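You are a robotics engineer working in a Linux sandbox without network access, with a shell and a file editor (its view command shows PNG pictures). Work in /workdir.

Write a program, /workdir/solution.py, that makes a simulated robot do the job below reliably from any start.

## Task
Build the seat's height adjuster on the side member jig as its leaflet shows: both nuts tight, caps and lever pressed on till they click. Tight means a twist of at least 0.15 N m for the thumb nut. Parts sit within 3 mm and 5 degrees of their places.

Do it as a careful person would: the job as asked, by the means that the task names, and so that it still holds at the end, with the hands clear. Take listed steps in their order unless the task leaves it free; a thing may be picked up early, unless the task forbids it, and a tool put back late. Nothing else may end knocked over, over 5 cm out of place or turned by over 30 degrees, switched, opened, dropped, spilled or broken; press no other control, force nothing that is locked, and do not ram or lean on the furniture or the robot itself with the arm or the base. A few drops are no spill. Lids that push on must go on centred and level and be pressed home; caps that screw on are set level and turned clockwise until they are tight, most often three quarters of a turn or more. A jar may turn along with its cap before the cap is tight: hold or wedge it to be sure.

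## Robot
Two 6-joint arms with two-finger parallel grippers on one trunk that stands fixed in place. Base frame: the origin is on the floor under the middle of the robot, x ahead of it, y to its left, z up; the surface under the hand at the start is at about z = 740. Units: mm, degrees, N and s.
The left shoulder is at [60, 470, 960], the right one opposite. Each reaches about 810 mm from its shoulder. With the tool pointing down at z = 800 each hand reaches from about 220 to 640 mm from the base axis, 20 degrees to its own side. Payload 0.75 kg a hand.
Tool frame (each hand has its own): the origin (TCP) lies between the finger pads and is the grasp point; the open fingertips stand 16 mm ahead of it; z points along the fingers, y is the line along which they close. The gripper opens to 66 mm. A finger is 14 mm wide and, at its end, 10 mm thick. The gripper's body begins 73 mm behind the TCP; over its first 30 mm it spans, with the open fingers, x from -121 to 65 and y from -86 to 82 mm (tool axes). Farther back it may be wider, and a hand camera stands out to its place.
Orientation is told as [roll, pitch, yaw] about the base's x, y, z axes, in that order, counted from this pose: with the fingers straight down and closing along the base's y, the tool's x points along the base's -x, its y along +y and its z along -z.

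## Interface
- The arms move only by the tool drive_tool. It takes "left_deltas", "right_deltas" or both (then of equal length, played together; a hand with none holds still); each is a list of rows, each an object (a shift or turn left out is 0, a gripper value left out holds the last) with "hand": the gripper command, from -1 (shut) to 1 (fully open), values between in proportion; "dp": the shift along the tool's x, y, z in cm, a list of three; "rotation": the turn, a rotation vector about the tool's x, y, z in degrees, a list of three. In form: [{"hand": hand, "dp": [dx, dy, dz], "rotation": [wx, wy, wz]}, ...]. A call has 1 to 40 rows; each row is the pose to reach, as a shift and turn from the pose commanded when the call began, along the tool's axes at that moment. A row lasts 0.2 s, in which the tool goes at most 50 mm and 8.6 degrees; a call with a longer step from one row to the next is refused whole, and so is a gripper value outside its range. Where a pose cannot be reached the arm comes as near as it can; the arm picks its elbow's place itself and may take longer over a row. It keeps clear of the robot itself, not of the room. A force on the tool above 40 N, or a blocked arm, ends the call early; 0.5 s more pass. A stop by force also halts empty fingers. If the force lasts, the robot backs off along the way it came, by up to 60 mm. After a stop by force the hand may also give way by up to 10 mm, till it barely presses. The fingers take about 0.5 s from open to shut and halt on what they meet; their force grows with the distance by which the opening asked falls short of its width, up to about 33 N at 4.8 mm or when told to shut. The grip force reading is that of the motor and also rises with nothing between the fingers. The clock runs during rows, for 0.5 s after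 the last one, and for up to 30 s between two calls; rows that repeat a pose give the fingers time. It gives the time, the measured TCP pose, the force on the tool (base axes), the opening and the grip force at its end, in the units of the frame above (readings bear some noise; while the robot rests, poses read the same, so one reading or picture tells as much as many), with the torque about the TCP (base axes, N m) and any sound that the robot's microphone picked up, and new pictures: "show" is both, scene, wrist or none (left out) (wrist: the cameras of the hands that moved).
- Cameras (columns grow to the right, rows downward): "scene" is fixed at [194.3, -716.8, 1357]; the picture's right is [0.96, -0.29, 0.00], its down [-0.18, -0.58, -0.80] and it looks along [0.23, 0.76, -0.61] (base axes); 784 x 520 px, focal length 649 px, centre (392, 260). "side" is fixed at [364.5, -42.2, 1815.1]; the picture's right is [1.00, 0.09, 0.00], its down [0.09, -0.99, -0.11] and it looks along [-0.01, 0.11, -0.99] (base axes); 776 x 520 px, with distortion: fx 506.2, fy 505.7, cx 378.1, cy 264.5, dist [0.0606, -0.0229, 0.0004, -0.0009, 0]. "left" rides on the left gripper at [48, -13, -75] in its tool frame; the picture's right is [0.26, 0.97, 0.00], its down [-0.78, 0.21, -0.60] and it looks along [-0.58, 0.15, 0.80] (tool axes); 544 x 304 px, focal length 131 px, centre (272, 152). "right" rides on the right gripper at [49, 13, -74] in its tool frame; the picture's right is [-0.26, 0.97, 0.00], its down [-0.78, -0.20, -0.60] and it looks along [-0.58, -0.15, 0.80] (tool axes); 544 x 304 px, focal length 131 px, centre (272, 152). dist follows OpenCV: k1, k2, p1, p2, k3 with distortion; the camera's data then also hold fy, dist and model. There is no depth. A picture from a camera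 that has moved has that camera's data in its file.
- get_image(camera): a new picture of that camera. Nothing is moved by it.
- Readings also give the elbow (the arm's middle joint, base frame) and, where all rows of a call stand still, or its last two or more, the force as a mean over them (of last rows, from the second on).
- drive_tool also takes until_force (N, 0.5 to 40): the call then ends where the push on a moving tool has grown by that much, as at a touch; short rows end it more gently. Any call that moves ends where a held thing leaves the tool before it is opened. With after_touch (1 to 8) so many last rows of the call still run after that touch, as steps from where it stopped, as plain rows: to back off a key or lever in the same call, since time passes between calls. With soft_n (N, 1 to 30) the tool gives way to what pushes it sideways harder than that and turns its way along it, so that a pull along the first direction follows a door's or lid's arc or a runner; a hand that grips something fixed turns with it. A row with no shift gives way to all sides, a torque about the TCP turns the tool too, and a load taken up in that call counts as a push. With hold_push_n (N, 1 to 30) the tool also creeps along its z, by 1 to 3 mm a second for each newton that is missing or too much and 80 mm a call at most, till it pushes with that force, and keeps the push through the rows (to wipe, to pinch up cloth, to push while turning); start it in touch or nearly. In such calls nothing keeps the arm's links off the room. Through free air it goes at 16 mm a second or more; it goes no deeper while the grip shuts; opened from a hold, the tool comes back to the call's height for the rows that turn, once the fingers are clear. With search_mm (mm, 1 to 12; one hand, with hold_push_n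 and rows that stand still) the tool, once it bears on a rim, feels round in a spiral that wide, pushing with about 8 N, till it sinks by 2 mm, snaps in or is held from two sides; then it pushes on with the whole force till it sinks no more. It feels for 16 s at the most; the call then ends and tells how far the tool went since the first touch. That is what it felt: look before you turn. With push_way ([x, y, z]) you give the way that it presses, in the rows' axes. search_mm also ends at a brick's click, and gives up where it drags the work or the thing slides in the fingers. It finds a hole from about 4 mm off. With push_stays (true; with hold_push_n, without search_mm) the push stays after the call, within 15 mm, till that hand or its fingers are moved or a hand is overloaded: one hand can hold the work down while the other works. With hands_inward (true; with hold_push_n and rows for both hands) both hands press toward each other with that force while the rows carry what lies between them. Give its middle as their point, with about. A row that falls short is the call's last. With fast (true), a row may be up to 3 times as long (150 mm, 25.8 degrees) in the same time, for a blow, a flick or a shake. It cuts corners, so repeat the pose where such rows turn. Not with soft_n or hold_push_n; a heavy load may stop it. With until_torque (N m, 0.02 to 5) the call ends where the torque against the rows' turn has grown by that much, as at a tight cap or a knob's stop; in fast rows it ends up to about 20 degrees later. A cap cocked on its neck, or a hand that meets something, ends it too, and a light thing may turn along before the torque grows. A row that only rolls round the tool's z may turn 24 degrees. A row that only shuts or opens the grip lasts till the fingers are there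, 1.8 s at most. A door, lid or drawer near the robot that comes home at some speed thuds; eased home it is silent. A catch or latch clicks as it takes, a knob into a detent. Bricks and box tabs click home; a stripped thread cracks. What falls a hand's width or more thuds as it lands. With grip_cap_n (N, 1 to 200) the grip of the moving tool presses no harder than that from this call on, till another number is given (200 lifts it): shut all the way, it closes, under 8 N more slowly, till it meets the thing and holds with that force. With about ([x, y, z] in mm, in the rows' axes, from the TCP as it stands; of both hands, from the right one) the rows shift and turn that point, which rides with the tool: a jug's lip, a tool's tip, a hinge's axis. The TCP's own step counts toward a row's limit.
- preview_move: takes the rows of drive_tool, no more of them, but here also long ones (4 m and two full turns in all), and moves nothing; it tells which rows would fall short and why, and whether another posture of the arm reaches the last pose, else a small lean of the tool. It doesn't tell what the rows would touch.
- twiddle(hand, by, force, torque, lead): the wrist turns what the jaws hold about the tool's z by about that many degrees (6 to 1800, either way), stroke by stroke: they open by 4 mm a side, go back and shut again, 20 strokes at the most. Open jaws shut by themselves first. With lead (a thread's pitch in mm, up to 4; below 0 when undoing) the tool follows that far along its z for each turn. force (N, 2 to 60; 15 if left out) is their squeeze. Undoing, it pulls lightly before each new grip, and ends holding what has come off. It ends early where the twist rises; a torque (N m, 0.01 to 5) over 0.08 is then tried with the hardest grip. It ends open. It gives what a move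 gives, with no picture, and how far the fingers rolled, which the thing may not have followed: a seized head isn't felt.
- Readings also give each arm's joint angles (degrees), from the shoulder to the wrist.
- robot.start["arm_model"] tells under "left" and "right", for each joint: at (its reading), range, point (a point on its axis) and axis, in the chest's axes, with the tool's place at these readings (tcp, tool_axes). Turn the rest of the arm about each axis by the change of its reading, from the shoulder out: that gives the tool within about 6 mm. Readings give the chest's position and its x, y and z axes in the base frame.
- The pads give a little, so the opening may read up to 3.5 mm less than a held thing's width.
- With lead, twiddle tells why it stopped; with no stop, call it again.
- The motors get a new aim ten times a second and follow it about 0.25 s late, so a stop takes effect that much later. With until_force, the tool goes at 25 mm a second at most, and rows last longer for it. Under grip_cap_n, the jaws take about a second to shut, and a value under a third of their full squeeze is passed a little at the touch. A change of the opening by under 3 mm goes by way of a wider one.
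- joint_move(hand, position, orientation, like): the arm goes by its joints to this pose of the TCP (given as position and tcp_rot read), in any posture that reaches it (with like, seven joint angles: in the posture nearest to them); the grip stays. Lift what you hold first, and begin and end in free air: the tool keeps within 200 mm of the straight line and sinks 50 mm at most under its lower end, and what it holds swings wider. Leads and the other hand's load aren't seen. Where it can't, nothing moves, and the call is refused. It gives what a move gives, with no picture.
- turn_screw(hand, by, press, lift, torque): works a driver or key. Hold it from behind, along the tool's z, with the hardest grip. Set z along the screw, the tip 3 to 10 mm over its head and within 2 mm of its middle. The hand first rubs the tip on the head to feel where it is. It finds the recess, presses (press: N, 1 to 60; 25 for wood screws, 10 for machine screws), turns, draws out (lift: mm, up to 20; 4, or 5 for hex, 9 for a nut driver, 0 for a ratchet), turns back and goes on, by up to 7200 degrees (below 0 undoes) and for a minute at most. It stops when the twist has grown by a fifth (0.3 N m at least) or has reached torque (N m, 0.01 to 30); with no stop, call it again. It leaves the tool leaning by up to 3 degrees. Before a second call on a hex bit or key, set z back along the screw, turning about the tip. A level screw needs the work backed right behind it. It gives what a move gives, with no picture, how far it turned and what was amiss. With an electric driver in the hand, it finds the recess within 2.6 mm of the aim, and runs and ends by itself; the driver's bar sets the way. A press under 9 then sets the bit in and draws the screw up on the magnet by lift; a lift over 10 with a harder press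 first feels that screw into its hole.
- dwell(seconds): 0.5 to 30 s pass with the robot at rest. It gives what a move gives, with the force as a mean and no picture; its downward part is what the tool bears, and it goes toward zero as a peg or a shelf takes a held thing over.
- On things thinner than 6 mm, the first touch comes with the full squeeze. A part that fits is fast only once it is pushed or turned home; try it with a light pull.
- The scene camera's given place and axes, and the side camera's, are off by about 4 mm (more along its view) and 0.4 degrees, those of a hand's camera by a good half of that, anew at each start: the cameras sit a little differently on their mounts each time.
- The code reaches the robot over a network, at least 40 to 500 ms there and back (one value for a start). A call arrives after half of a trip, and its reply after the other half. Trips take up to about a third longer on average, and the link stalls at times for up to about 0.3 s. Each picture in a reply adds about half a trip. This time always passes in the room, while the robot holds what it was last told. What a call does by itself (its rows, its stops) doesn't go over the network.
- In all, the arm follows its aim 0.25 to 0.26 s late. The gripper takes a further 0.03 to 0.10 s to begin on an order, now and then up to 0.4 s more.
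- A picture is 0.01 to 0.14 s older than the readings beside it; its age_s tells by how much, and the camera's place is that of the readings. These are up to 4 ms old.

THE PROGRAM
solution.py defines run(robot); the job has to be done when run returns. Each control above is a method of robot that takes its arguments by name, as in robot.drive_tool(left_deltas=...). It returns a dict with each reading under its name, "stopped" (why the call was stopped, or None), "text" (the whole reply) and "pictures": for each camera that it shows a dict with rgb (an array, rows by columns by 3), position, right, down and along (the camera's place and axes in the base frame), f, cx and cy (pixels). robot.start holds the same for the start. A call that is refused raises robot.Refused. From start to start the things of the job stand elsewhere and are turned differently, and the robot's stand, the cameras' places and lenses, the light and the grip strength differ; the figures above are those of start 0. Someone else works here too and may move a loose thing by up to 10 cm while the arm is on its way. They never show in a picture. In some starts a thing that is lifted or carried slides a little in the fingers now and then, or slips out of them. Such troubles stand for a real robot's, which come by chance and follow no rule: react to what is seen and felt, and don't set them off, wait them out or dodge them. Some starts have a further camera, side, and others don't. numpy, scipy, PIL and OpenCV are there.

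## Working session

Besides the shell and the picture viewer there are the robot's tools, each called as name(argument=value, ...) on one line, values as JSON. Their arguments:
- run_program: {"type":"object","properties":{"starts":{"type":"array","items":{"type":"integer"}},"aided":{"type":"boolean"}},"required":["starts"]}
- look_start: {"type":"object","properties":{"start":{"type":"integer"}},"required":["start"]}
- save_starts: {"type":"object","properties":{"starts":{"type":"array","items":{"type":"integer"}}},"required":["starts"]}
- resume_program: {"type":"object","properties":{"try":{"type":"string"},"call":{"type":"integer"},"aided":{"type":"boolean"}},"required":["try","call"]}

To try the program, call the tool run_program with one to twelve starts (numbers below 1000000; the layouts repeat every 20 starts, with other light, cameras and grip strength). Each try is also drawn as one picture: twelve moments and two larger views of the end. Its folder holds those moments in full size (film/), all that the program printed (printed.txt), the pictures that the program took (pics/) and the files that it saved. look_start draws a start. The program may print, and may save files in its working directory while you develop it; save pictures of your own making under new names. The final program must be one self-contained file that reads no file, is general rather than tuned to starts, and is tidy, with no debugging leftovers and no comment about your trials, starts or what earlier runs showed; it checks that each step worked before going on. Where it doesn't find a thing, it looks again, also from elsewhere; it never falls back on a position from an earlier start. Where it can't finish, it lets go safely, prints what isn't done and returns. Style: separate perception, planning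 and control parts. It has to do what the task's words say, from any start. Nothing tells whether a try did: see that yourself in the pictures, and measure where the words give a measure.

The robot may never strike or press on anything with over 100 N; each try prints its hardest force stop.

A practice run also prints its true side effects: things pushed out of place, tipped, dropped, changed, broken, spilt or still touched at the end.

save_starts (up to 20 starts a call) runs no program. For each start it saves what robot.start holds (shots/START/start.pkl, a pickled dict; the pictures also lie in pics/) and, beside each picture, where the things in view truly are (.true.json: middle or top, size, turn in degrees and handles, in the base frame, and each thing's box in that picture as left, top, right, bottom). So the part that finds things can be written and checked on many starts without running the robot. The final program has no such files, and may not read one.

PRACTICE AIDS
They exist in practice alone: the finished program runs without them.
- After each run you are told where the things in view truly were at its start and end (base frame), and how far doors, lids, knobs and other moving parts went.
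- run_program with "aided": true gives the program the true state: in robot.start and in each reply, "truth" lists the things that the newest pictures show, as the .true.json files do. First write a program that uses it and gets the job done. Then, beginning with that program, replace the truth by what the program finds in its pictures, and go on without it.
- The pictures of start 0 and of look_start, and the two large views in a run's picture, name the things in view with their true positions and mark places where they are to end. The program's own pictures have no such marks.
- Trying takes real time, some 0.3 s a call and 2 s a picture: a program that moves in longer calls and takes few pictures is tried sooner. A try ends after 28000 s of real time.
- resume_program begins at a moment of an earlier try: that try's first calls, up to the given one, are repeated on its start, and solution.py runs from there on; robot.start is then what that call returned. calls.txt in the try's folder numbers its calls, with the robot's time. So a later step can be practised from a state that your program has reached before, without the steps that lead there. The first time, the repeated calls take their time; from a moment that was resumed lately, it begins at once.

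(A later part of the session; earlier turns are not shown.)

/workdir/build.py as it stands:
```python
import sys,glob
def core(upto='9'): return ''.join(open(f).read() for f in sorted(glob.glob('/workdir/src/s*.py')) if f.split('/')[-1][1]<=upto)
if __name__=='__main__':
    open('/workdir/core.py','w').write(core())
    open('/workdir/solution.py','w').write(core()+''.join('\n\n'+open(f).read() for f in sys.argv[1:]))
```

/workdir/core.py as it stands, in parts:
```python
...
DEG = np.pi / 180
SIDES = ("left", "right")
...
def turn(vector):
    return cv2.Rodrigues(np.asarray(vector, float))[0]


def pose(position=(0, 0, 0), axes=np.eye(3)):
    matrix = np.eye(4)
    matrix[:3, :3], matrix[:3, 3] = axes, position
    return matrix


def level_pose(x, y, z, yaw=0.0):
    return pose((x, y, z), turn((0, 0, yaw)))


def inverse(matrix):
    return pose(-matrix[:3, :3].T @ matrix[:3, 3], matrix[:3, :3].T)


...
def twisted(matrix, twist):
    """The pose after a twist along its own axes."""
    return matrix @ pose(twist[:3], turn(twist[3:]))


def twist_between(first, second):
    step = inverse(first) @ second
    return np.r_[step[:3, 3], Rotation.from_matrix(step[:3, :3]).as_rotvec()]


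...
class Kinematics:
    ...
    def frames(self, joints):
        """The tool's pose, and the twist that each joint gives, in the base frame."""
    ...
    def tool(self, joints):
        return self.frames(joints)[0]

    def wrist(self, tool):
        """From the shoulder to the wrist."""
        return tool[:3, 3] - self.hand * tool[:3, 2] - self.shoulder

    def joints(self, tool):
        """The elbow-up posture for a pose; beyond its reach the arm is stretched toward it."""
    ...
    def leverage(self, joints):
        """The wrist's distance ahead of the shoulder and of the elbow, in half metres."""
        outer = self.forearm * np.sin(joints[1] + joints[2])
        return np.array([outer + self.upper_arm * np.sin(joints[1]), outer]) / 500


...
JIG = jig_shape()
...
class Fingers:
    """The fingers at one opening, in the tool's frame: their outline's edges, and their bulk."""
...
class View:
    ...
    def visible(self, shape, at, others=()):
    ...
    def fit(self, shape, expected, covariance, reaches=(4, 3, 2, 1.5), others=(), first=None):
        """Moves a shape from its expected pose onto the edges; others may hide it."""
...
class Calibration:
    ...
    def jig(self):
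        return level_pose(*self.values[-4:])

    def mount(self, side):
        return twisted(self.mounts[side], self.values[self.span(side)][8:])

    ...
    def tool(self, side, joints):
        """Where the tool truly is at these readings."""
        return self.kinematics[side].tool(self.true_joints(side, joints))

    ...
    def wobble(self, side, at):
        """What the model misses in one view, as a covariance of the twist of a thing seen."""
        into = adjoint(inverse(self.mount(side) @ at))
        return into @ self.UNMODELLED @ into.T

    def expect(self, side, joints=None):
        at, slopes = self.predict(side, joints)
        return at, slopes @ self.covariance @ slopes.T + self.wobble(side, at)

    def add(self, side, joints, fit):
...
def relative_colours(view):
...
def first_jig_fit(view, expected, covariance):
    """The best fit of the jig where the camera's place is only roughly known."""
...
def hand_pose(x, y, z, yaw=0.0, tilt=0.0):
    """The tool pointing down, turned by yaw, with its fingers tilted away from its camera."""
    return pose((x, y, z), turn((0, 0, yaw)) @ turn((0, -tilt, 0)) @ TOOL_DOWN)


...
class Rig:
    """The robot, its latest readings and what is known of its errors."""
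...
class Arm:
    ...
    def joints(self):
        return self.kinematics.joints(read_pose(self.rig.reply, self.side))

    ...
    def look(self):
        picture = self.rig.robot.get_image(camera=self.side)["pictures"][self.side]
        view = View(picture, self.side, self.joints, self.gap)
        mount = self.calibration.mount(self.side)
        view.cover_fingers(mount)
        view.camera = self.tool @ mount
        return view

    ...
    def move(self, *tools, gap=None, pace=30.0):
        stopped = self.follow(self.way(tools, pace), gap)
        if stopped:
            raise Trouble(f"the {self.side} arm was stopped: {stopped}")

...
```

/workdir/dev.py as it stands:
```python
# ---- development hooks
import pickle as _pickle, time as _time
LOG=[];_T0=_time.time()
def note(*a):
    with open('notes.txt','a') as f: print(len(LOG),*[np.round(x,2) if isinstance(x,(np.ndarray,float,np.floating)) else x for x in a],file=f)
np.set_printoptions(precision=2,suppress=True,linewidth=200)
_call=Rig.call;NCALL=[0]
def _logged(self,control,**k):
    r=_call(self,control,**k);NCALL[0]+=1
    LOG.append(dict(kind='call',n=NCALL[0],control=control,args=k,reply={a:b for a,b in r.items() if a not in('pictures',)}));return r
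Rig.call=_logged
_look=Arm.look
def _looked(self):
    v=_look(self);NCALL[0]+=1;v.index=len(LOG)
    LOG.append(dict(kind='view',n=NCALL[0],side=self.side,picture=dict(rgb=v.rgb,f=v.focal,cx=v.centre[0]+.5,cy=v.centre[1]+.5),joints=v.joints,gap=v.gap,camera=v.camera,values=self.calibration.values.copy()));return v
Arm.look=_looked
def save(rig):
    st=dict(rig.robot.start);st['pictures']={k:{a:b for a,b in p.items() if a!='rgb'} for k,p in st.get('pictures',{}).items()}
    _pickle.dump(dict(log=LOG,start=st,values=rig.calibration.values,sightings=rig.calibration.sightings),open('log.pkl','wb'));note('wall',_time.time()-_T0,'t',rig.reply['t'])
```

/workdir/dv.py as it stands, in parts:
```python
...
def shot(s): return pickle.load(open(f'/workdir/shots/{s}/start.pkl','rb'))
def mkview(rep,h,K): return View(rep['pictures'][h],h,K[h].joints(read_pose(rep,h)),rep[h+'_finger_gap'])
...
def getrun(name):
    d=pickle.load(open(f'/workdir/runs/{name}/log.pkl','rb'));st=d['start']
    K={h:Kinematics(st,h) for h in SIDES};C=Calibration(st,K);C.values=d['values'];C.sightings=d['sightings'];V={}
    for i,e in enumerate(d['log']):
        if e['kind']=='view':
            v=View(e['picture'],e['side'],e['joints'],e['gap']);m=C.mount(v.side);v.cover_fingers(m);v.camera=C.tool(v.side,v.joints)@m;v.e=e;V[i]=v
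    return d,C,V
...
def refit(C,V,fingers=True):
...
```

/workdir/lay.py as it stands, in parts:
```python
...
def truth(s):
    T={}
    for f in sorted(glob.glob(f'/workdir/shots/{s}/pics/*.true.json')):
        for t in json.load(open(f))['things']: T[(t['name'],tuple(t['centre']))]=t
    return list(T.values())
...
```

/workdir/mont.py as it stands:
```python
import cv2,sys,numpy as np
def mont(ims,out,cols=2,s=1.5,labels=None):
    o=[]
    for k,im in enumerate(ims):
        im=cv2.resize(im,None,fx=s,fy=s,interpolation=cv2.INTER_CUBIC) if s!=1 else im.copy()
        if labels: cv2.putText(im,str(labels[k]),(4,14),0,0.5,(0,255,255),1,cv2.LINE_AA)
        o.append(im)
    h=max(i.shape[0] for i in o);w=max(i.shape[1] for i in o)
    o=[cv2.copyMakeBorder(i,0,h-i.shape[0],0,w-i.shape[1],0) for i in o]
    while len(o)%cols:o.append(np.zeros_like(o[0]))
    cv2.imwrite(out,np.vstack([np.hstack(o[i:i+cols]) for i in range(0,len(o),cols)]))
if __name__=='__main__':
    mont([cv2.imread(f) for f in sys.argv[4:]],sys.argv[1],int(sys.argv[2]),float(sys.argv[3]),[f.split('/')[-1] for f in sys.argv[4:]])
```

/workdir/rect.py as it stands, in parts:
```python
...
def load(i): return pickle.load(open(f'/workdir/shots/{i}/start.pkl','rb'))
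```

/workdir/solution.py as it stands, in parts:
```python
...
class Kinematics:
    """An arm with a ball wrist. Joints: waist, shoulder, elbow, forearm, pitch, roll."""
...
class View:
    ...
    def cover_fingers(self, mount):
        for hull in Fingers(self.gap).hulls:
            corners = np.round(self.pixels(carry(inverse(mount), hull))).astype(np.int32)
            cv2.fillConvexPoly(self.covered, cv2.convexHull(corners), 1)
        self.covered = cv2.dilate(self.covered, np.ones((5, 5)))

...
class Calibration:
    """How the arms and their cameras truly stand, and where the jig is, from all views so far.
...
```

View /workdir/v/a.png

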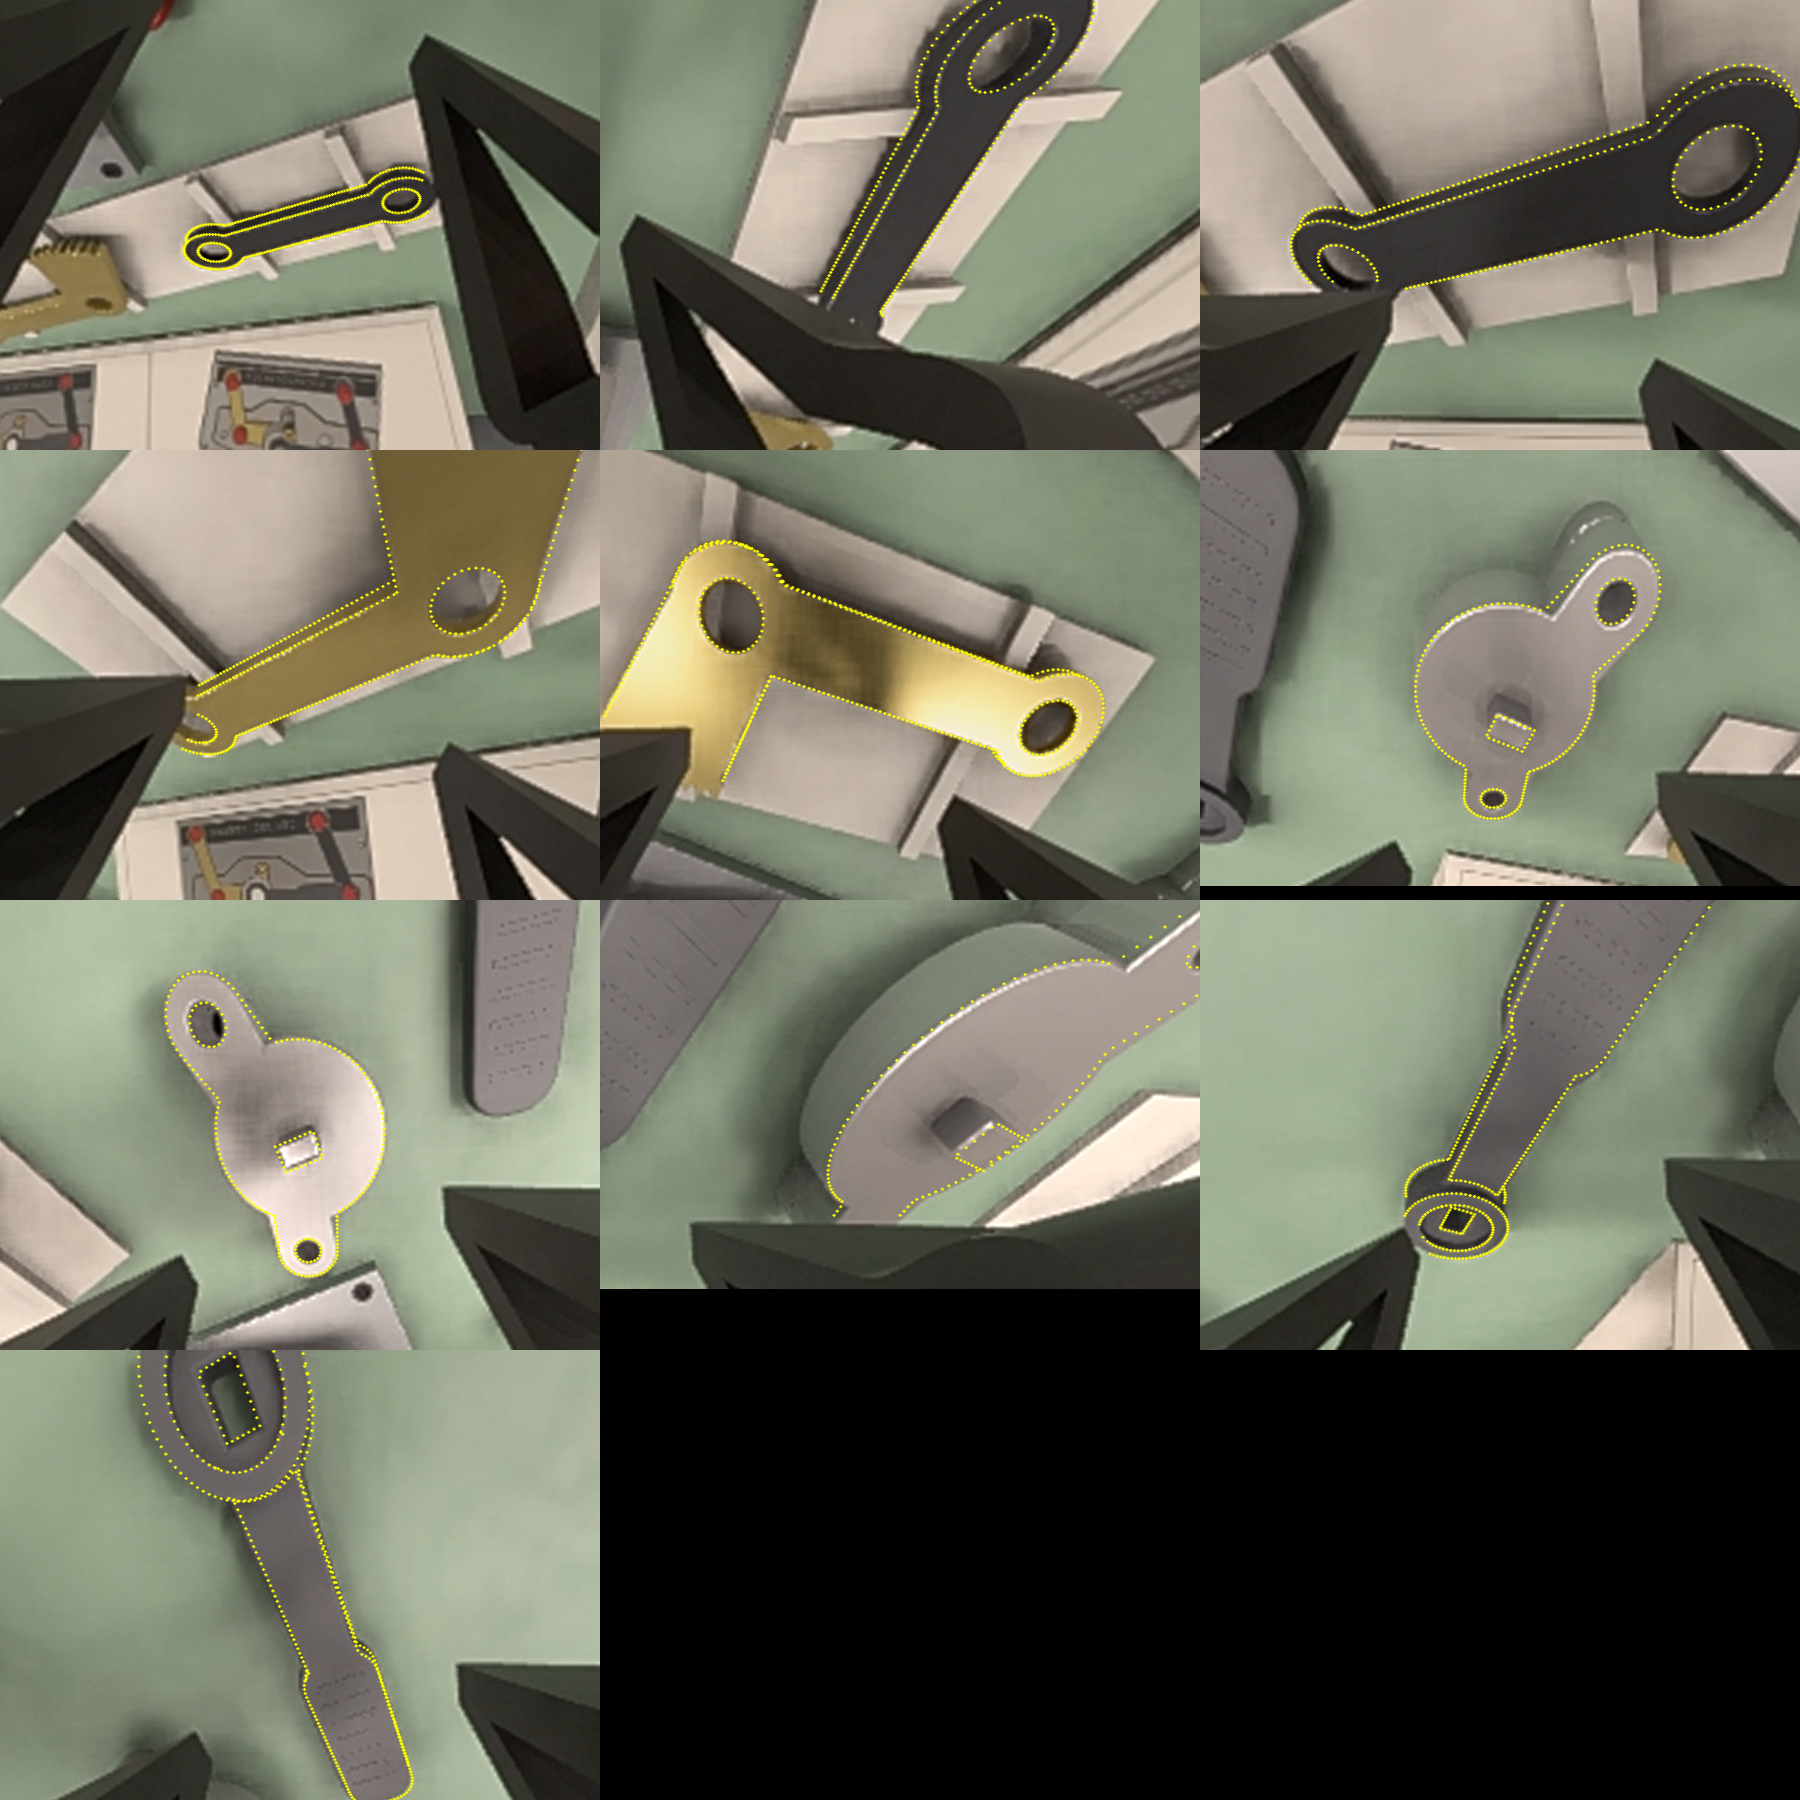

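```bash
cd /workdir && cat > x2.py <<'E'
def sign_of(side): return 1 if side=='left' else -1
def park(arm):
    s=sign_of(arm.side);arm.move(hand_pose(380,560*s,940,0),gap=66,pace=40)
def sight(arm,first=False):
    C=arm.calibration;v=arm.look();at,cov=C.expect(arm.side,v.joints)
    f=first_jig_fit(v,at,cov) if first else v.fit(JIG,at,cov,(8,6,4,3,2,1.5))
    d=twist_between(inverse(C.mount(arm.side)@at),inverse(C.mount(arm.side)@f.pose))
    note('jig',arm.side,f.seen,f.agreement,d[:3],d[3:]/DEG)
    if f.agreement>.7 and f.seen>60:C.add(arm.side,v.joints,f)
    v.camera=arm.tool@C.mount(arm.side)
    return v
def calibrate(arm):
    s=sign_of(arm.side);C=arm.calibration
    arm.move(hand_pose(420,70*s,950,15*s*DEG),gap=66)
    v=sight(arm,True)
    at,cov=C.expect(arm.side);f=v.fit(Fingers(v.gap),at,cov,(8,6,4,3,2,1.5));note('fingers',f.agreement)
    if f.agreement>.85:C.add(arm.side,None,f)
    for dx,dy,z,yaw,tilt in ((10,60,900,-20,0),(-30,-20,870,-75,0),(-10,40,860,-50,20),(20,60,850,50,0)):
        j=C.jig[:3,3];T=hand_pose(j[0]+dx,j[1]+dy*s,z,yaw*s*DEG,tilt*DEG)
        if np.linalg.norm(arm.kinematics.wrist(T))>590: note('skip');continue
        arm.move(T,pace=40);sight(arm)
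def run(robot):
    rig=Rig(robot);rng=np.random.default_rng(int(robot.start['left_position'][0]))
    try:
        L,R=rig.arms['left'],rig.arms['right']
        L.move(hand_pose(380,max(300,L.tool[1,3]),L.tool[2,3]))
        park(R)
        for arm in (L,R):
            calibrate(arm);s=sign_of(arm.side);K=arm.kinematics;C=rig.calibration;Q=[];v=arm.look()
            while len(Q)<26:
                T=hand_pose(rng.uniform(220,480),s*rng.uniform(-150,460),rng.uniform(845,930),rng.uniform(-np.pi,np.pi),rng.choice([0,0,15,25,35])*DEG)
                q=K.joints(T)
                if np.linalg.norm(K.wrist(T))>595 or q[4]<22*DEG or q[4]>120*DEG or abs(q[3])>50*DEG or abs(q[5])>130*DEG or q[2]>150*DEG:continue
                if v.visible(JIG,inverse(T@C.mount(arm.side))@C.jig).sum()<300: continue
                Q.append((T,q))
            while Q:
                k=np.argmin([abs((q-arm.joints)*[2,2,2,1,1,1]).max() for T,q in Q]);T,q=Q.pop(k)
                arm.move(T,pace=40);sight(arm);note('at',twist_between(T,arm.tool)[:3],twist_between(T,arm.tool)[3:]/DEG)
            park(arm)
    finally: save(rig)
E
python3 build.py dev.py x2.py && python3 -c "import solution"
```

```text
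(no output)
```

run_program(starts=[0,9,14])

```text
start 0: the program ran to its end; ended at 200 s after 128 calls; force stops 0; side effects: none; picture: runs/008_start0/film.png
truly, at the start (base frame, mm): pivot bush middle [364.0, 300.0, 745.0], turned 172.0 degrees; pivot bush middle [306.0, 288.0, 745.0], turned -123.0 degrees; front link middle [505.0, 277.0, 755.0], turned -79.0 degrees; toothed link middle [537.0, 100.0, 755.0], turned -79.0 degrees; ratchet unit middle [524.0, -85.0, 760.0], turned -94.0 degrees; retaining cap middle [277.0, 397.0, 747.0], turned 39.0 degrees; retaining cap middle [333.0, 370.0, 747.0], turned -93.0 degrees; retaining cap middle [380.0, 247.0, 747.0], turned 2.0 degrees; retaining cap middle [255.0, 311.0, 747.0], turned -93.0 degrees; thumb nut middle [398.0, -147.0, 748.0], turned -121.0 degrees; thumb nut middle [354.0, -314.0, 748.0], turned 51.0 degrees; height lever middle [569.0, -170.0, 748.0], turned -13.0 degrees; hub cap middle [317.0, -188.0, 747.0], turned -75.0 degrees; link pad middle [523.0, 182.0, 746.0], turned -79.0 degrees; height adjuster leaflet middle [725.0, 135.0, 873.0], turned -90.0 degrees
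truly, at the end (base frame, mm): pivot bush middle [364.0, 300.0, 745.0], turned 172.0 degrees; pivot bush middle [306.0, 288.0, 745.0], turned -123.0 degrees; front link middle [505.0, 277.0, 755.0], turned -79.0 degrees; toothed link middle [537.0, 100.0, 755.0], turned -79.0 degrees; ratchet unit middle [524.0, -85.0, 760.0], turned -94.0 degrees; retaining cap middle [277.0, 397.0, 747.0], turned 39.0 degrees; retaining cap middle [333.0, 370.0, 747.0], turned -93.0 degrees; retaining cap middle [380.0, 247.0, 747.0], turned 2.0 degrees; retaining cap middle [255.0, 311.0, 747.0], turned -93.0 degrees; thumb nut middle [398.0, -147.0, 748.0], turned -121.0 degrees; thumb nut middle [354.0, -314.0, 748.0], turned 51.0 degrees; height lever middle [569.0, -170.0, 748.0], turned -13.0 degrees; hub cap middle [317.0, -188.0, 747.0], turned -75.0 degrees; gear middle [380.0, -680.0, 754.0], turned 90.0 degrees; stripped gear middle [456.0, -680.0, 754.0], turned 90.0 degrees; gearbox cover middle [549.0, -510.0, 748.0], turned -90.0 degrees

start 9: the program ran to its end; ended at 213 s after 123 calls; force stops 0; side effects: none; picture: runs/008_start9/film.png
truly, at the start (base frame, mm): pivot bush middle [245.0, -257.0, 745.0], turned 71.0 degrees; pivot bush middle [421.0, 58.0, 745.0], turned 179.0 degrees; front link middle [555.0, 72.0, 755.0], turned -90.0 degrees; toothed link middle [553.0, -108.0, 755.0], turned -90.0 degrees; ratchet unit middle [549.0, -259.0, 760.0], turned -76.0 degrees; retaining cap middle [348.0, 200.0, 747.0], turned -77.0 degrees; retaining cap middle [357.0, 67.0, 747.0], turned 4.0 degrees; retaining cap middle [257.0, -152.0, 747.0], turned -65.0 degrees; retaining cap middle [399.0, 157.0, 747.0], turned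 35.0 degrees; thumb nut middle [270.0, -376.0, 748.0], turned 8.0 degrees; thumb nut middle [324.0, -325.0, 748.0], turned 20.0 degrees; height lever middle [503.0, -390.0, 748.0], turned 32.0 degrees; hub cap middle [363.0, -432.0, 747.0], turned 175.0 degrees; link pad middle [554.0, -25.0, 746.0], turned -90.0 degrees; knurled nut middle [545.0, -620.0, 748.0], turned 90.0 degrees; gearbox cover middle [549.0, -710.0, 748.0], turned -90.0 degrees
truly, at the end (base frame, mm): pivot bush middle [245.0, -257.0, 745.0], turned 71.0 degrees; pivot bush middle [421.0, 58.0, 745.0], turned 179.0 degrees; front link middle [555.0, 72.0, 755.0], turned -90.0 degrees; toothed link middle [553.0, -108.0, 755.0], turned -90.0 degrees; ratchet unit middle [549.0, -259.0, 760.0], turned -76.0 degrees; retaining cap middle [348.0, 200.0, 747.0], turned -77.0 degrees; retaining cap middle [357.0, 67.0, 747.0], turned 4.0 degrees; retaining cap middle [257.0, -152.0, 747.0], turned -65.0 degrees; retaining cap middle [399.0, 157.0, 747.0], turned 35.0 degrees; thumb nut middle [270.0, -376.0, 748.0], turned 8.0 degrees; thumb nut middle [324.0, -325.0, 748.0], turned 20.0 degrees; height lever middle [503.0, -390.0, 748.0], turned 32.0 degrees; hub cap middle [363.0, -432.0, 747.0], turned 175.0 degrees; orange work shirt middle [517.0, 680.0, 742.0]; knurled nut middle [545.0, -620.0, 748.0], turned 90.0 degrees; gearbox cover middle [549.0, -710.0, 748.0], turned -90.0 degrees

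start 14: the program ran to its end; ended at 255 s after 126 calls; force stops 0; side effects: none; picture: runs/008_start14/film.png
truly, at the start (base frame, mm): pivot bush middle [322.0, 355.0, 745.0], turned 87.0 degrees; pivot bush middle [347.0, 219.0, 745.0], turned -7.0 degrees; front link middle [612.0, 265.0, 755.0], turned -89.0 degrees; toothed link middle [613.0, 85.0, 755.0], turned -89.0 degrees; ratchet unit middle [625.0, -100.0, 760.0], turned 164.0 degrees; retaining cap middle [349.0, 285.0, 747.0], turned -90.0 degrees; retaining cap middle [444.0, 239.0, 747.0], turned 8.0 degrees; retaining cap middle [308.0, 25.0, 747.0], turned 66.0 degrees; retaining cap middle [493.0, 249.0, 747.0], turned -103.0 degrees; thumb nut middle [296.0, -121.0, 748.0], turned 133.0 degrees; thumb nut middle [331.0, -380.0, 748.0], turned -75.0 degrees; height lever middle [407.0, -242.0, 748.0], turned -155.0 degrees; hub cap middle [544.0, -283.0, 747.0], turned -59.0 degrees; link pad middle [613.0, 168.0, 746.0], turned -89.0 degrees
truly, at the end (base frame, mm): pivot bush middle [322.0, 355.0, 745.0], turned 87.0 degrees; pivot bush middle [347.0, 219.0, 745.0], turned -7.0 degrees; front link middle [612.0, 265.0, 755.0], turned -89.0 degrees; toothed link middle [613.0, 85.0, 755.0], turned -89.0 degrees; ratchet unit middle [625.0, -100.0, 760.0], turned 164.0 degrees; retaining cap middle [349.0, 285.0, 747.0], turned -90.0 degrees; retaining cap middle [444.0, 239.0, 747.0], turned 8.0 degrees; retaining cap middle [308.0, 25.0, 747.0], turned 66.0 degrees; retaining cap middle [493.0, 249.0, 747.0], turned -103.0 degrees; thumb nut middle [296.0, -121.0, 748.0], turned 133.0 degrees; thumb nut middle [331.0, -380.0, 748.0], turned -75.0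 degrees; height lever middle [407.0, -242.0, 748.0], turned -155.0 degrees; hub cap middle [544.0, -283.0, 747.0], turned -59.0 degrees; gear middle [430.0, -730.0, 754.0], turned 90.0 degrees; stripped gear middle [506.0, -730.0, 754.0], turned 90.0 degrees; gearbox cover middle [599.0, -560.0, 748.0], turned -90.0 degrees
```

```bash
cd /workdir; tail -qn1 runs/008*/notes.txt; ls -la --time-style=full-iso runs/008*/log.pkl
```

```text
128 wall 148.75 t 200.3
126 wall 159.93 t 254.7
123 wall 146.22 t 212.4
-rw-r--r-- 1 agent agent 31517640 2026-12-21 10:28:17.358473666 +0000 runs/008_start0/log.pkl
-rw-r--r-- 1 agent agent 31018942 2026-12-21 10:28:28.534474052 +0000 runs/008_start14/log.pkl
-rw-r--r-- 1 agent agent 30018623 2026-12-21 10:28:15.274473595 +0000 runs/008_start9/log.pkl
```

```bash
cd /workdir && grep -c . runs/008*/notes.txt; grep jig runs/008_start14/notes.txt | cut -c1-80 | head -40; cat > t5.py <<'E'
from dv import *
from scipy.optimize import least_squares
import os
if not os.path.exists('cal8.pkl'):
    D=[]
    for n in ('008_start0','008_start9','008_start14'):
        d,C,V=getrun(n);refit(C,V);S=[]
        for v in V.values():
            at,cov=C.expect(v.side,v.joints);f=v.fit(JIG,at,C.wobble(v.side,at)*400,(5,3,2,1.5,1.5))
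            if f.agreement>.75 and f.seen>100:S.append((v.side,v.joints,f.pose,f.information))
        F=[s for s in C.sightings if s[1] is None];D.append((C,S,F))
    pickle.dump(D,open('cal8.pkl','wb'))
D=pickle.load(open('cal8.pkl','rb'))
def feats(K,q):
    T,tw=K.frames(q);w=T[:3,3]-K.hand*T[:3,2];lv=K.leverage(q)
    tq=lambda p:-(tw[2]+np.cross(tw[3:].T,p)[:,2])
    hz=(tq(w+T[:3,2]*100)-tq(w))/100;hx=(tq(T[:3,3]-T[:3,0]*100)-tq(T[:3,3]))/100
    return lv,hz,hx
def solve(C,S,F,h,terms,show=False):
    K=C.kinematics[h];S=[s for s in S if s[0]==h];Fs=[feats(K,s[1]) for s in S];I=np.eye(6)
    def basis(q,f):
        lv,hz,hx=f;B=list(I);o={'sag':[I[1]*lv[0],I[2]*lv[1]],'sag2':[I[1]*lv[1]],'wr':[I[4]*hz[4],I[3]*hz[3]],'wr2':[I[1]*hz[1],I[2]*hz[2]],'wx':[I[4]*hx[4],I[3]*hx[3],I[5]*hx[5]],
          'gear':[I[k]*q[k] for k in range(6)],'ecc':[I[k]*g(q[k]) for k in range(6) for g in(np.sin,np.cos)]}
        for k in range(6): o[f'g{k}']=[I[k]*q[k]];o[f'e{k}']=[I[k]*np.sin(q[k]),I[k]*np.cos(q[k])]
        for t in terms:B+=o.get(t,[])
        return np.array(B).T
    Bs=[basis(s[1],f) for s,f in zip(S,Fs)];nb=Bs[0].shape[1];a0,b0,c0=K.upper_arm,K.forearm,K.hand
    Ls=[np.linalg.cholesky(np.linalg.inv(np.linalg.inv(s[3])*.25+C.wobble(h,s[2])*.25)).T for s in S]
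    def res(x):
        m=twisted(C.mounts[h],x[nb:nb+6]*[1,1,1,DEG,DEG,DEG]);J=level_pose(*(C.values[-4:]*[1,1,0,1]+[0,0,740,0]+x[nb+6:nb+10]*[1,1,1,DEG]))
        if 'len' in terms:K.upper_arm,K.forearm=a0+x[-2],b0+x[-1]
        o=[L@twist_between(inverse(K.tool(s[1]+B@x[:nb]*DEG)@m)@J,s[2]) for s,B,L in zip(S,Bs,Ls)];K.upper_arm,K.forearm=a0,b0
        o+=[np.linalg.cholesky(f[3]).T@twist_between(inverse(m),f[2]) for f in F if f[0]==h]
        return np.r_[np.concatenate(o),x[:nb]/3,x[nb:nb+3]/2,x[nb+3:nb+6]/.25,x[nb+6:nb+10]/[3,3,3,.5],x[nb+10:]/3]
    r=least_squares(res,np.zeros(nb+12),method='lm');return (r.fun**2).sum()/(6*len(S)),r.x[6:nb],r.x[nb+8],r.x[-2:]
if __name__=='__main__':
  for terms in ([],['sag'],['sag','sag2'],['sag','wr'],['sag','wr','wr2','wx'],['sag','len'],['sag','gear'],['sag','ecc']):
    R=[solve(C,S,F,h,terms) for C,S,F in D for h in SIDES];print(terms,np.array([r[0] for r in R]),'z',np.array([r[2] for r in R]))
    if len(R[0][1])<12:print('    ',*[r[1] if 'len' not in terms else r[3] for r in R])
E
python3 t5.py
```

```text
runs/008_start0/notes.txt:117
runs/008_start14/notes.txt:117
runs/008_start9/notes.txt:117
4 jig left 623 0.93 [31.57  1.21 -8.49] [-0.12 -0.11 -3.56]
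6 jig left 685 0.88 [-0.37  0.23  0.1 ] [0.01 0.02 0.03]
8 jig left 579 0.94 [ 3.3  -0.68 -0.52] [ 1.04 -0.2  -0.14]
10 jig left 375 0.96 [ 0.01 -0.74 -0.07] [-0.02  0.17 -0.03]
13 jig left 494 0.95 [ 0.95  0.5  -0.72] [ 0.23 -0.07 -0.05]
15 jig left 719 0.87 [ 0.15 -0.33  0.04] [-0.07 -0.13 -0.18]
17 jig left 488 0.88 [ 0.16 -0.19  0.06] [-0.05 -0.07 -0.08]
19 jig left 365 0.87 [ 0.02 -0.16  0.06] [-0.04 -0.01 -0.01]
21 jig left 498 0.9 [ 0.3   0.34 -0.03] [-0.11 -0.   -0.08]
23 jig left 750 0.94 [ 0.21  0.19 -0.19] [-0.02 -0.05  0.03]
25 jig left 660 0.96 [ 0.05 -0.18 -0.68] [ 0.01 -0.04  0.03]
27 jig left 590 0.95 [ 0.06 -0.22 -0.08] [ 0.06  0.   -0.04]
29 jig left 438 0.89 [ 0.24 -0.35  0.27] [ 0.    0.02 -0.02]
31 jig left 367 0.88 [ 0.01 -0.44  0.01] [0.07 0.04 0.06]
33 jig left 429 0.91 [-0.03  0.39  0.23] [ 0.1  -0.04  0.04]
35 jig left 640 0.85 [-0.24  0.18  0.26] [-0.06  0.05 -0.03]
37 jig left 378 0.91 [-0.09 -0.18  0.13] [0.01 0.04 0.01]
39 jig left 490 0.91 [0.08 0.01 0.07] [ 0.    0.   -0.02]
41 jig left 644 0.86 [-0.18  0.6   0.04] [-0.06  0.01 -0.02]
43 jig left 743 0.92 [ 0.06 -0.12 -0.22] [ 0.1  -0.02  0.02]
45 jig left 586 0.89 [-0.37  0.   -0.08] [ 0.02 -0.05  0.02]
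47 jig left 346 0.91 [-0.02  0.08  0.09] [ 0.01  0.02 -0.04]
49 jig left 772 0.86 [-0.18 -0.03 -0.14] [0.01 0.   0.  ]
51 jig left 303 0.85 [0.02 0.03 0.09] [-0.01  0.09 -0.02]
53 jig left 621 0.85 [ 0.09 -0.03  0.11] [ 0.05  0.06 -0.03]
55 jig left 513 0.85 [-0.12  0.41  0.26] [ 0.09 -0.04  0.06]
57 jig left 328 0.88 [-0.03  0.25  0.  ] [-0.01 -0.03 -0.02]
59 jig left 383 0.87 [-0.33 -0.17 -0.12] [ 0.04 -0.03 -0.  ]
61 jig left 451 0.9 [-0.28  0.11 -0.02] [-0.06 -0.08  0.05]
63 jig left 588 0.81 [-0.25 -0.11  0.06] [0.05 0.01 0.  ]
66 jig right 650 0.94 [ 3.93 -3.91 -8.58] [-1.13  0.67 -0.47]
68 jig right 675 0.88 [-0.85 -0.9  -1.09] [-0.21  0.22  0.03]
70 jig right 562 0.96 [-0.84  0.49 -0.09] [ 0.08  0.03 -0.19]
72 jig right 430 0.94 [-0.11  0.84 -0.63] [0.08 0.09 0.04]
75 jig right 404 0.9 [ 0.13  0.07 -0.59] [-0.23 -0.09  0.12]
77 jig right 621 0.85 [-0.84  0.12 -0.11] [ 0.02 -0.09  0.  ]
79 jig right 694 0.88 [-0.15 -0.12 -0.16] [ 0.17 -0.07  0.06]
81 jig right 357 0.92 [0.25 0.06 0.01] [ 0.03 -0.03 -0.04]
83 jig right 608 0.88 [ 0.01 -0.14 -0.23] [ 0.11 -0.03  0.03]
85 jig right 664 0.95 [-0.12 -0.04  0.28] [ 0.02 -0.01 -0.07]
[] [ 5.56 19.29  8.24 10.09  8.61  8.54] z [-1.22  1.04 -0.95  0.4   1.48  3.71]
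     [] [] [] [] [] []
['sag'] [ 5.31 18.84  8.11  9.07  8.56  8.  ] z [-0.17  1.97 -1.73  2.06  1.85  4.66]
     [ 0.31 -0.62] [0.11 0.65] [-0.19  0.09] [0.41 0.03] [ 0.13 -0.18] [-0.    1.07]
['sag', 'sag2'] [ 5.3  18.78  8.01  9.06  8.53  7.5 ] z [-0.15  2.12 -1.92  2.08  1.94  5.13]
     [ 0.26 -0.79  0.32] [ 0.23  1.06 -0.71] [-0.3  -0.63  1.  ] [ 0.45  0.16 -0.29] [ 0.22  0.22 -0.66] [ 0.33  2.34 -2.26]
['sag', 'wr'] [ 5.28 18.76  8.03  9.02  8.39  7.9 ] z [-0.26  1.77 -2.08  1.91  1.43  4.88]
     [ 0.32 -0.64  0.    0.12] [ 0.1   0.63  0.12 -0.02] [-0.23  0.14  0.14  0.11] [ 0.4   0.06 -0.05  0.09] [0.09 0.07 0.07 0.26] [-0.    1.02  0.01 -0.17]
['sag', 'wr', 'wr2', 'wx'] [ 5.23 17.81  7.78  8.82  8.19  7.78] z [-0.58  1.65 -2.5   2.04  0.63  4.53]
     [ 0.27 -0.59 -0.07  0.14 -0.07  0.1   0.06  0.05 -0.67] [ 0.03  1.34 -0.28  0.09 -0.25  0.66 -0.07 -0.02 -1.52] [-0.32  0.51 -0.21  0.16 -0.23  0.47  0.06  0.02  0.79] [ 0.44  0.04 -0.29  0.13  0.03  0.12  0.   -0.07 -0.24] [ 0.01  0.31 -0.13  0.25 -0.12  0.27  0.07  0.09 -2.26] [-0.05  1.14 -0.26 -0.15 -0.14  0.32  0.03  0.05  0.74]
['sag', 'len'] [ 5.09 16.17  7.81  8.82  8.31  7.05] z [-0.23  1.09 -2.03  1.38  0.8   3.61]
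     [0.07 1.48] [-2.25 -2.21] [-0.7  -0.97] [-0.3   1.22] [-0.9  -0.36] [-1.6  -0.59]
['sag', 'gear'] [ 5.1  16.56  7.84  8.37  8.13  6.83] z [ 0.57  2.29 -2.17  2.93  1.67  4.73]
     [ 0.61 -0.82  0.14 -0.06 -0.   -0.1   0.03  0.01] [ 0.62 -0.86 -0.12 -0.67 -0.47 -0.   -0.34 -0.04] [ 0.18 -0.17 -0.01 -0.38 -0.14 -0.09 -0.15  0.02] [ 0.6  -0.53  0.26  0.   -0.11 -0.18 -0.09 -0.02] [-0.77 -0.    0.01  0.34 -0.18 -0.15 -0.07  0.01] [-0.94  0.25 -0.05  0.25 -0.35  0.05 -0.1   0.02]
['sag', 'ecc'] [ 4.94 15.31  7.27  8.35  7.93  6.65] z [ 0.65  2.75 -1.91  2.85  2.07  5.11]
```

```bash
cd /workdir && cat > t6.py <<'E'
from t5 import *
def solve2(C,S,F,h,terms,show=False):
    K=C.kinematics[h];S=[s for s in S if s[0]==h];I=np.eye(6)
    Q=np.array([s[1] for s in S]);dirs=np.sign(np.vstack([0*Q[:1],np.diff(Q,axis=0)]))
    Ls=[np.linalg.cholesky(np.linalg.inv(np.linalg.inv(s[3])*.25+C.wobble(h,s[2])*.25)).T for s in S]
    on=lambda t:float(t in terms)
    def model(x):
        m=twisted(C.mounts[h],x[6:12]*[1,1,1,DEG,DEG,DEG]);J=level_pose(*(C.values[-4:]*[1,1,0,1]+[0,0,740,0]+x[12:16]*[1,1,1,DEG]))
        J=J@pose(axes=turn(np.r_[x[16:18]*DEG*on('tilt'),0]));out=[]
        for s,d in zip(S,dirs):
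            q=s[1]+(x[:6]+x[18:24]*d*on('back')+np.r_[0,x[24:26]*K.leverage(s[1]),0,0,0]*on('sag'))*DEG
            T=K.tool(q)@pose(x[26:29]*on('tcp'),turn(x[29:32]*DEG*on('tcp')))
            at=inverse(T@m)@J
            at[:3,3]*=1+x[32]/100*on('scale')
            out.append(at)
        return m,out
    def res(x):
        m,A=model(x);o=[L@twist_between(a,s[2]) for a,s,L in zip(A,S,Ls)]
        o+=[np.linalg.cholesky(f[3]).T@twist_between(inverse(m),f[2]) for f in F if f[0]==h]
        return np.r_[np.concatenate(o),x[:6]/3,x[6:9]/2,x[9:12]/.25,x[12:16]/[3,3,3,.5],x[16:]/3]
    r=least_squares(res,np.zeros(33),method='lm');x=r.x
    if show:
        m,A=model(x)
        for a,s,L,d in zip(A,S,Ls,dirs):
            e=twist_between(inverse(m@a),inverse(m@s[2]));print(np.degrees(s[1]).round(),'%.0f'%np.linalg.norm(a[:3,3]),e[:3],e[3:]/DEG,'%.0f'%((L@twist_between(a,s[2]))**2).sum())
    return (r.fun**2).sum()/(6*len(S)),x
if __name__=='__main__':
  for terms,sl in ((['tilt'],slice(16,18)),(['back'],slice(18,24)),(['tcp'],slice(26,32)),(['scale'],slice(32,33))):
    R=[solve2(C,S,F,h,terms) for C,S,F in D for h in SIDES];print(terms,np.array([r[0] for r in R]),'z',np.array([r[1][14] for r in R]));print('   ',*[r[1][sl] for r in R])
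  solve2(*D[0],'right',['sag'],True)
E
python3 t6.py
```

```text
['tilt'] [ 5.07 11.44  7.78  7.7   8.    8.01] z [-4.34 -1.97 -1.42  0.94  2.16 -0.9 ]
    [0.28 0.22] [0.01 0.74] [0.01 0.19] [0.2  0.25] [ 0.02 -0.18] [-0.39  0.24]
['back'] [ 5.4  18.73  8.08  9.89  8.46  8.31] z [-1.12  0.89 -0.91  0.63  1.51  3.8 ]
    [0.   0.01 0.02 0.   0.01 0.03] [-0.01 -0.02  0.01  0.01 -0.02  0.02] [ 0.01 -0.02 -0.01  0.    0.    0.02] [-0.01  0.02  0.01 -0.    0.01 -0.01] [ 0.    0.01  0.01 -0.01  0.   -0.03] [-0.02 -0.01 -0.01 -0.01  0.    0.02]
['tcp'] [ 5.47 18.63  8.01  9.96  8.45  8.36] z [-0.91  2.34 -0.13  0.82  1.94  4.22]
    [ 0.21 -0.31 -0.91 -0.12 -0.01 -0.41] [-0.38 -0.3  -2.83  0.15  0.09  1.2 ] [ 0.14  0.16 -1.66 -0.14 -0.08  0.91] [ 0.05 -0.11 -1.33  0.    0.13 -0.27] [ 0.35 -0.18 -1.24 -0.1  -0.01 -1.88] [-0.05  0.05 -1.47 -0.01  0.17 -0.46]
['scale'] [ 5.53 15.88  8.07  9.97  8.36  6.96] z [-1.07 -0.15 -1.19  0.24  0.9   2.88]
    [0.06] [-0.73] [-0.17] [-0.12] [-0.19] [-0.46]
[48. 50. 39.  0. 90. 63.] 307 [ 0.78  0.09 -0.41] [-0.24 -0.11 -0.03] 33
[55. 61. 30.  2. 88. 34.] 245 [ 0.64 -1.02  0.21] [-0.39  0.   -0.1 ] 93
[59. 48. 65. -1. 48. 10.] 204 [1.43 0.17 0.25] [ 0.19 -0.36 -0.09] 124
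[ 54.  64.  34.   3.  81. 103.] 188 [-0.51  0.26 -0.17] [-0.06  0.12 -0.03] 19
[ 54.  64.  34.   3.  81. 103.] 188 [-0.52  0.28 -0.24] [-0.1   0.12 -0.02] 25
[ 57.  63.  31. -10.  92. 119.] 201 [-0.86  0.27  0.23] [ 0.01  0.26 -0.02] 19
[ 65.  66.  30. -16. 100. 128.] 187 [-0.37 -1.5   0.78] [-0.59 -0.09  0.18] 93
[ 76.  52.  51. -22.  73.  80.] 272 [ 1.17 -0.57  0.98] [-0.12 -0.43 -0.11] 83
[56. 48. 68. -4. 39. 12.] 190 [ 0.43 -0.97  0.11] [-0.1  -0.1  -0.21] 84
[ 67.  33.  87. -18.  40.  46.] 268 [ 1.84 -0.16  1.61] [ 0.26 -0.65 -0.16] 241
[ 65.  21.  99. -12.  49.  53.] 331 [ 0.81 -0.1   1.83] [ 0.06 -0.41 -0.  ] 60
[ 58.  27.  95. -15.  52.  73.] 293 [ 1.06  0.49 -0.25] [ 0.11 -0.44 -0.01] 28
[55. 23. 91.  3. 65. 75.] 327 [2.56 0.25 0.95] [-0.27 -0.9   0.08] 149
[ 65.  19.  97. -13.  59.  74.] 342 [1.51 0.48 1.98] [-0.16 -0.59 -0.11] 138
[ 58.  31. 100. -46.  32.  81.] 250 [ 1.11  0.36 -1.47] [ 0.55 -0.49 -0.02] 145
[43. 21. 95.  3. 63. 28.] 367 [-1.03  1.49  2.51] [-0.33  0.28  0.01] 95
[ 51.  22. 106.   4.  28.  -4.] 317 [ 0.35  0.76 -0.1 ] [ 0.36 -0.14 -0.13] 27
[ 41.  13. 110.  12.  43. -34.] 397 [-0.97  1.78 -0.9 ] [0.29 0.13 0.34] 74
[ 34.  11. 121.   3.  48. -50.] 462 [-0.64  1.27 -1.41] [0.16 0.27 0.25] 68
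[ 44.  -3. 125.   3.  57. -53.] 492 [-4.82 -5.58  2.81] [-0.32 -0.06 -0.08] 525
[ 31.  14. 118.  23.  45. -87.] 431 [-1.58  0.79 -1.06] [ 0.41  0.48 -0.05] 71
[ 15.  24. 101.   4.  54. -87.] 514 [-1.18 -0.18 -1.87] [-0.11  0.13  0.08] 79
[   7.   32.   89.    3.   59. -102.] 562 [-1.63 -1.22 -2.78] [ 0.2   0.22 -0.15] 107
[  -2.   26.  109.   48.   53. -121.] 523 [-3.81  3.57 -3.16] [0.79 0.29 0.01] 277
[ 29.  36.  83.   3.  61. -90.] 415 [-0.7  -0.53 -1.75] [-0.12  0.21  0.06] 88
[  37.   32.   77.   16.   78. -127.] 368 [-0.61 -0.82 -1.05] [-0.11  0.17  0.02] 46
[  44.   36.   93.   39.   66. -127.] 280 [0.09 0.06 1.2 ] [0.13 0.14 0.05] 44
[  58.   27.   96.    3.   56. -104.] 307 [-1.46  0.31  2.1 ] [0.   0.8  0.06] 315
[ 60.  48.  65.  29.  58. -78.] 209 [0.52 0.94 0.55] [ 0.27  0.43 -0.07] 133
[ 39.  46.  60.  21.  54. -46.] 293 [-0.14  0.91 -1.27] [ 0.36 -0.1  -0.23] 32
[  45.   56.   45.   37.   85. -106.] 242 [-0.41  0.63 -0.48] [ 0.17  0.35 -0.1 ] 87
```

```bash
cd /workdir
cat > t7.py <<'E'
from dv import *
from lay import truth
J={}
for s in range(20):
    st=shot(s);K={h:Kinematics(st,h) for h in SIDES};C=Calibration(st,K);o=[]
    for h in SIDES:
        v=mkview(st,h,K);v.cover_fingers(C.mount(h));v.camera=C.tool(h,v.joints)@C.mount(h);at,cov=C.expect(h,v.joints)
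        f=first_jig_fit(v,at,cov);o+=[f.seen,round(f.agreement,2)]
        if f.agreement>.7 and f.seen>100:C.add(h,v.joints,f)
    T={t['name']:t for t in truth(s)};J[s]=C.values[-4:-2]
    lf=T.get('height adjuster leaflet');print(s,o,J[s].round(),'toothed',np.array(T['toothed link']['centre'][:2])-J[s].round(),'leaflet',lf and (np.array(lf['centre'][:2])-J[s].round(),lf['yaw']))
pickle.dump(J,open('jigs.pkl','wb'))
E
python3 t7.py
```

```text
0 [338, np.float64(0.96), 762, np.float64(0.94)] [374.  56.] toothed [163.  44.] leaflet (array([351.,  79.]), -90.0)
1 [822, np.float64(0.95), 742, np.float64(0.89)] [421. 118.] toothed [196.   9.] leaflet None
2 [788, np.float64(0.97), 658, np.float64(0.95)] [375.  60.] toothed [162.  32.] leaflet (array([365., -59.]), -86.0)
3 [698, np.float64(0.93), 743, np.float64(0.83)] [417. -35.] toothed [164.  54.] leaflet None
4 [695, np.float64(0.92), 772, np.float64(0.91)] [ 428. -188.] toothed [158.  30.] leaflet None
5 [861, np.float64(0.91), 668, np.float64(0.85)] [370.  55.] toothed [167.  26.] leaflet (array([369.,   5.]), -93.0)
6 [808, np.float64(0.95), 779, np.float64(0.91)] [379.  59.] toothed [175.  30.] leaflet None
7 [772, np.float64(0.88), 744, np.float64(0.88)] [423. 112.] toothed [178.  47.] leaflet None
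8 [852, np.float64(0.93), 761, np.float64(0.91)] [378.  55.] toothed [168.  80.] leaflet None
9 [707, np.float64(0.94), 531, np.float64(0.63)] [ 382. -131.] toothed [171.  23.] leaflet None
10 [797, np.float64(0.94), 803, np.float64(0.93)] [373. -39.] toothed [163.  27.] leaflet (array([366., -66.]), -87.0)
11 [761, np.float64(0.88), 656, np.float64(0.88)] [418. 116.] toothed [172.  43.] leaflet None
12 [754, np.float64(0.98), 701, np.float64(0.91)] [ 372. -140.] toothed [163.  95.] leaflet None
13 [749, np.float64(0.93), 759, np.float64(0.93)] [374.  69.] toothed [166.  62.] leaflet (array([367.,  17.]), -93.0)
14 [731, np.float64(0.84), 718, np.float64(0.85)] [425.  15.] toothed [188.  70.] leaflet None
15 [756, np.float64(0.96), 658, np.float64(0.87)] [421.  14.] toothed [177.  27.] leaflet None
16 [728, np.float64(0.87), 609, np.float64(0.64)] [421.  12.] toothed [174.  79.] leaflet None
17 [607, np.float64(0.94), 810, np.float64(0.92)] [ 381. -140.] toothed [182.  40.] leaflet (array([356., 136.]), -88.0)
18 [741, np.float64(0.93), 745, np.float64(0.95)] [417.   6.] toothed [194.  74.] leaflet None
19 [746, np.float64(0.82), 774, np.float64(0.95)] [367. -37.] toothed [185.  35.] leaflet None
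```

```bash
cd /workdir && cat > t8.py <<'E'
from dv import *
import json,collections
S=collections.defaultdict(list)
for s in range(20):
    st=shot(s);K={h:Kinematics(st,h) for h in SIDES};C=Calibration(st,K)
    for h in SIDES:
        v=mkview(st,h,K);v.cover_fingers(C.mount(h));c=relative_colours(v)
        for t in json.load(open(f'shots/{s}/pics/000_{h}.true.json'))['things']:
            l,tp,r,b=t['box']
            if v.covered[tp:b+1,l:r+1].any() or min(l,tp)<2 or r>541: continue
            x,y=(l+r)//2,(tp+b)//2;p=c[tp:b+1,l:r+1].reshape(-1,3)
            if t['name']=='toothed link':p=p[p[:,2]<-.15]
            elif t['name']=='front link':p=p[p[:,0]<-.4]
            else:p=p[np.hypot(p[:,1],p[:,2])>.1]
            if len(p)>3:S[t['name']].append(np.percentile(p,[25,50,75],axis=0))
for n,a in S.items():
    a=np.array(a);print('%-16s'%n[:16],len(a),*['%s[%.2f %.2f %.2f | %.2f %.2f]'%(k,*np.percentile(a[:,1,i],[0,50,100]),np.median(a[:,0,i]),np.median(a[:,2,i])) for i,k in enumerate('SRB')])
ims=[]
for n in('008_start0','008_start9','008_start14'):
    d,C,V=getrun(n)
    for v in [list(V.values())[k] for k in(22,52)]:
        c=relative_colours(v);ims+=[v.rgb[:230,:,::-1],np.clip(np.dstack([c[...,2]*400+128,c[...,0]*100+128,c[...,1]*400+128]),0,255).astype(np.uint8)[:230],cv2.cvtColor(np.clip(np.hypot(c[...,1],c[...,2])*1500,0,255).astype(np.uint8),8)[:230]]
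mont(ims,'v/a.png',3,1)
E
python3 t8.py
```

```text
Traceback (most recent call last):
  File "/workdir/t8.py", line 9, in <module>
    l,tp,r,b=t['box']
             ~^^^^^^^
KeyError: 'box'
```

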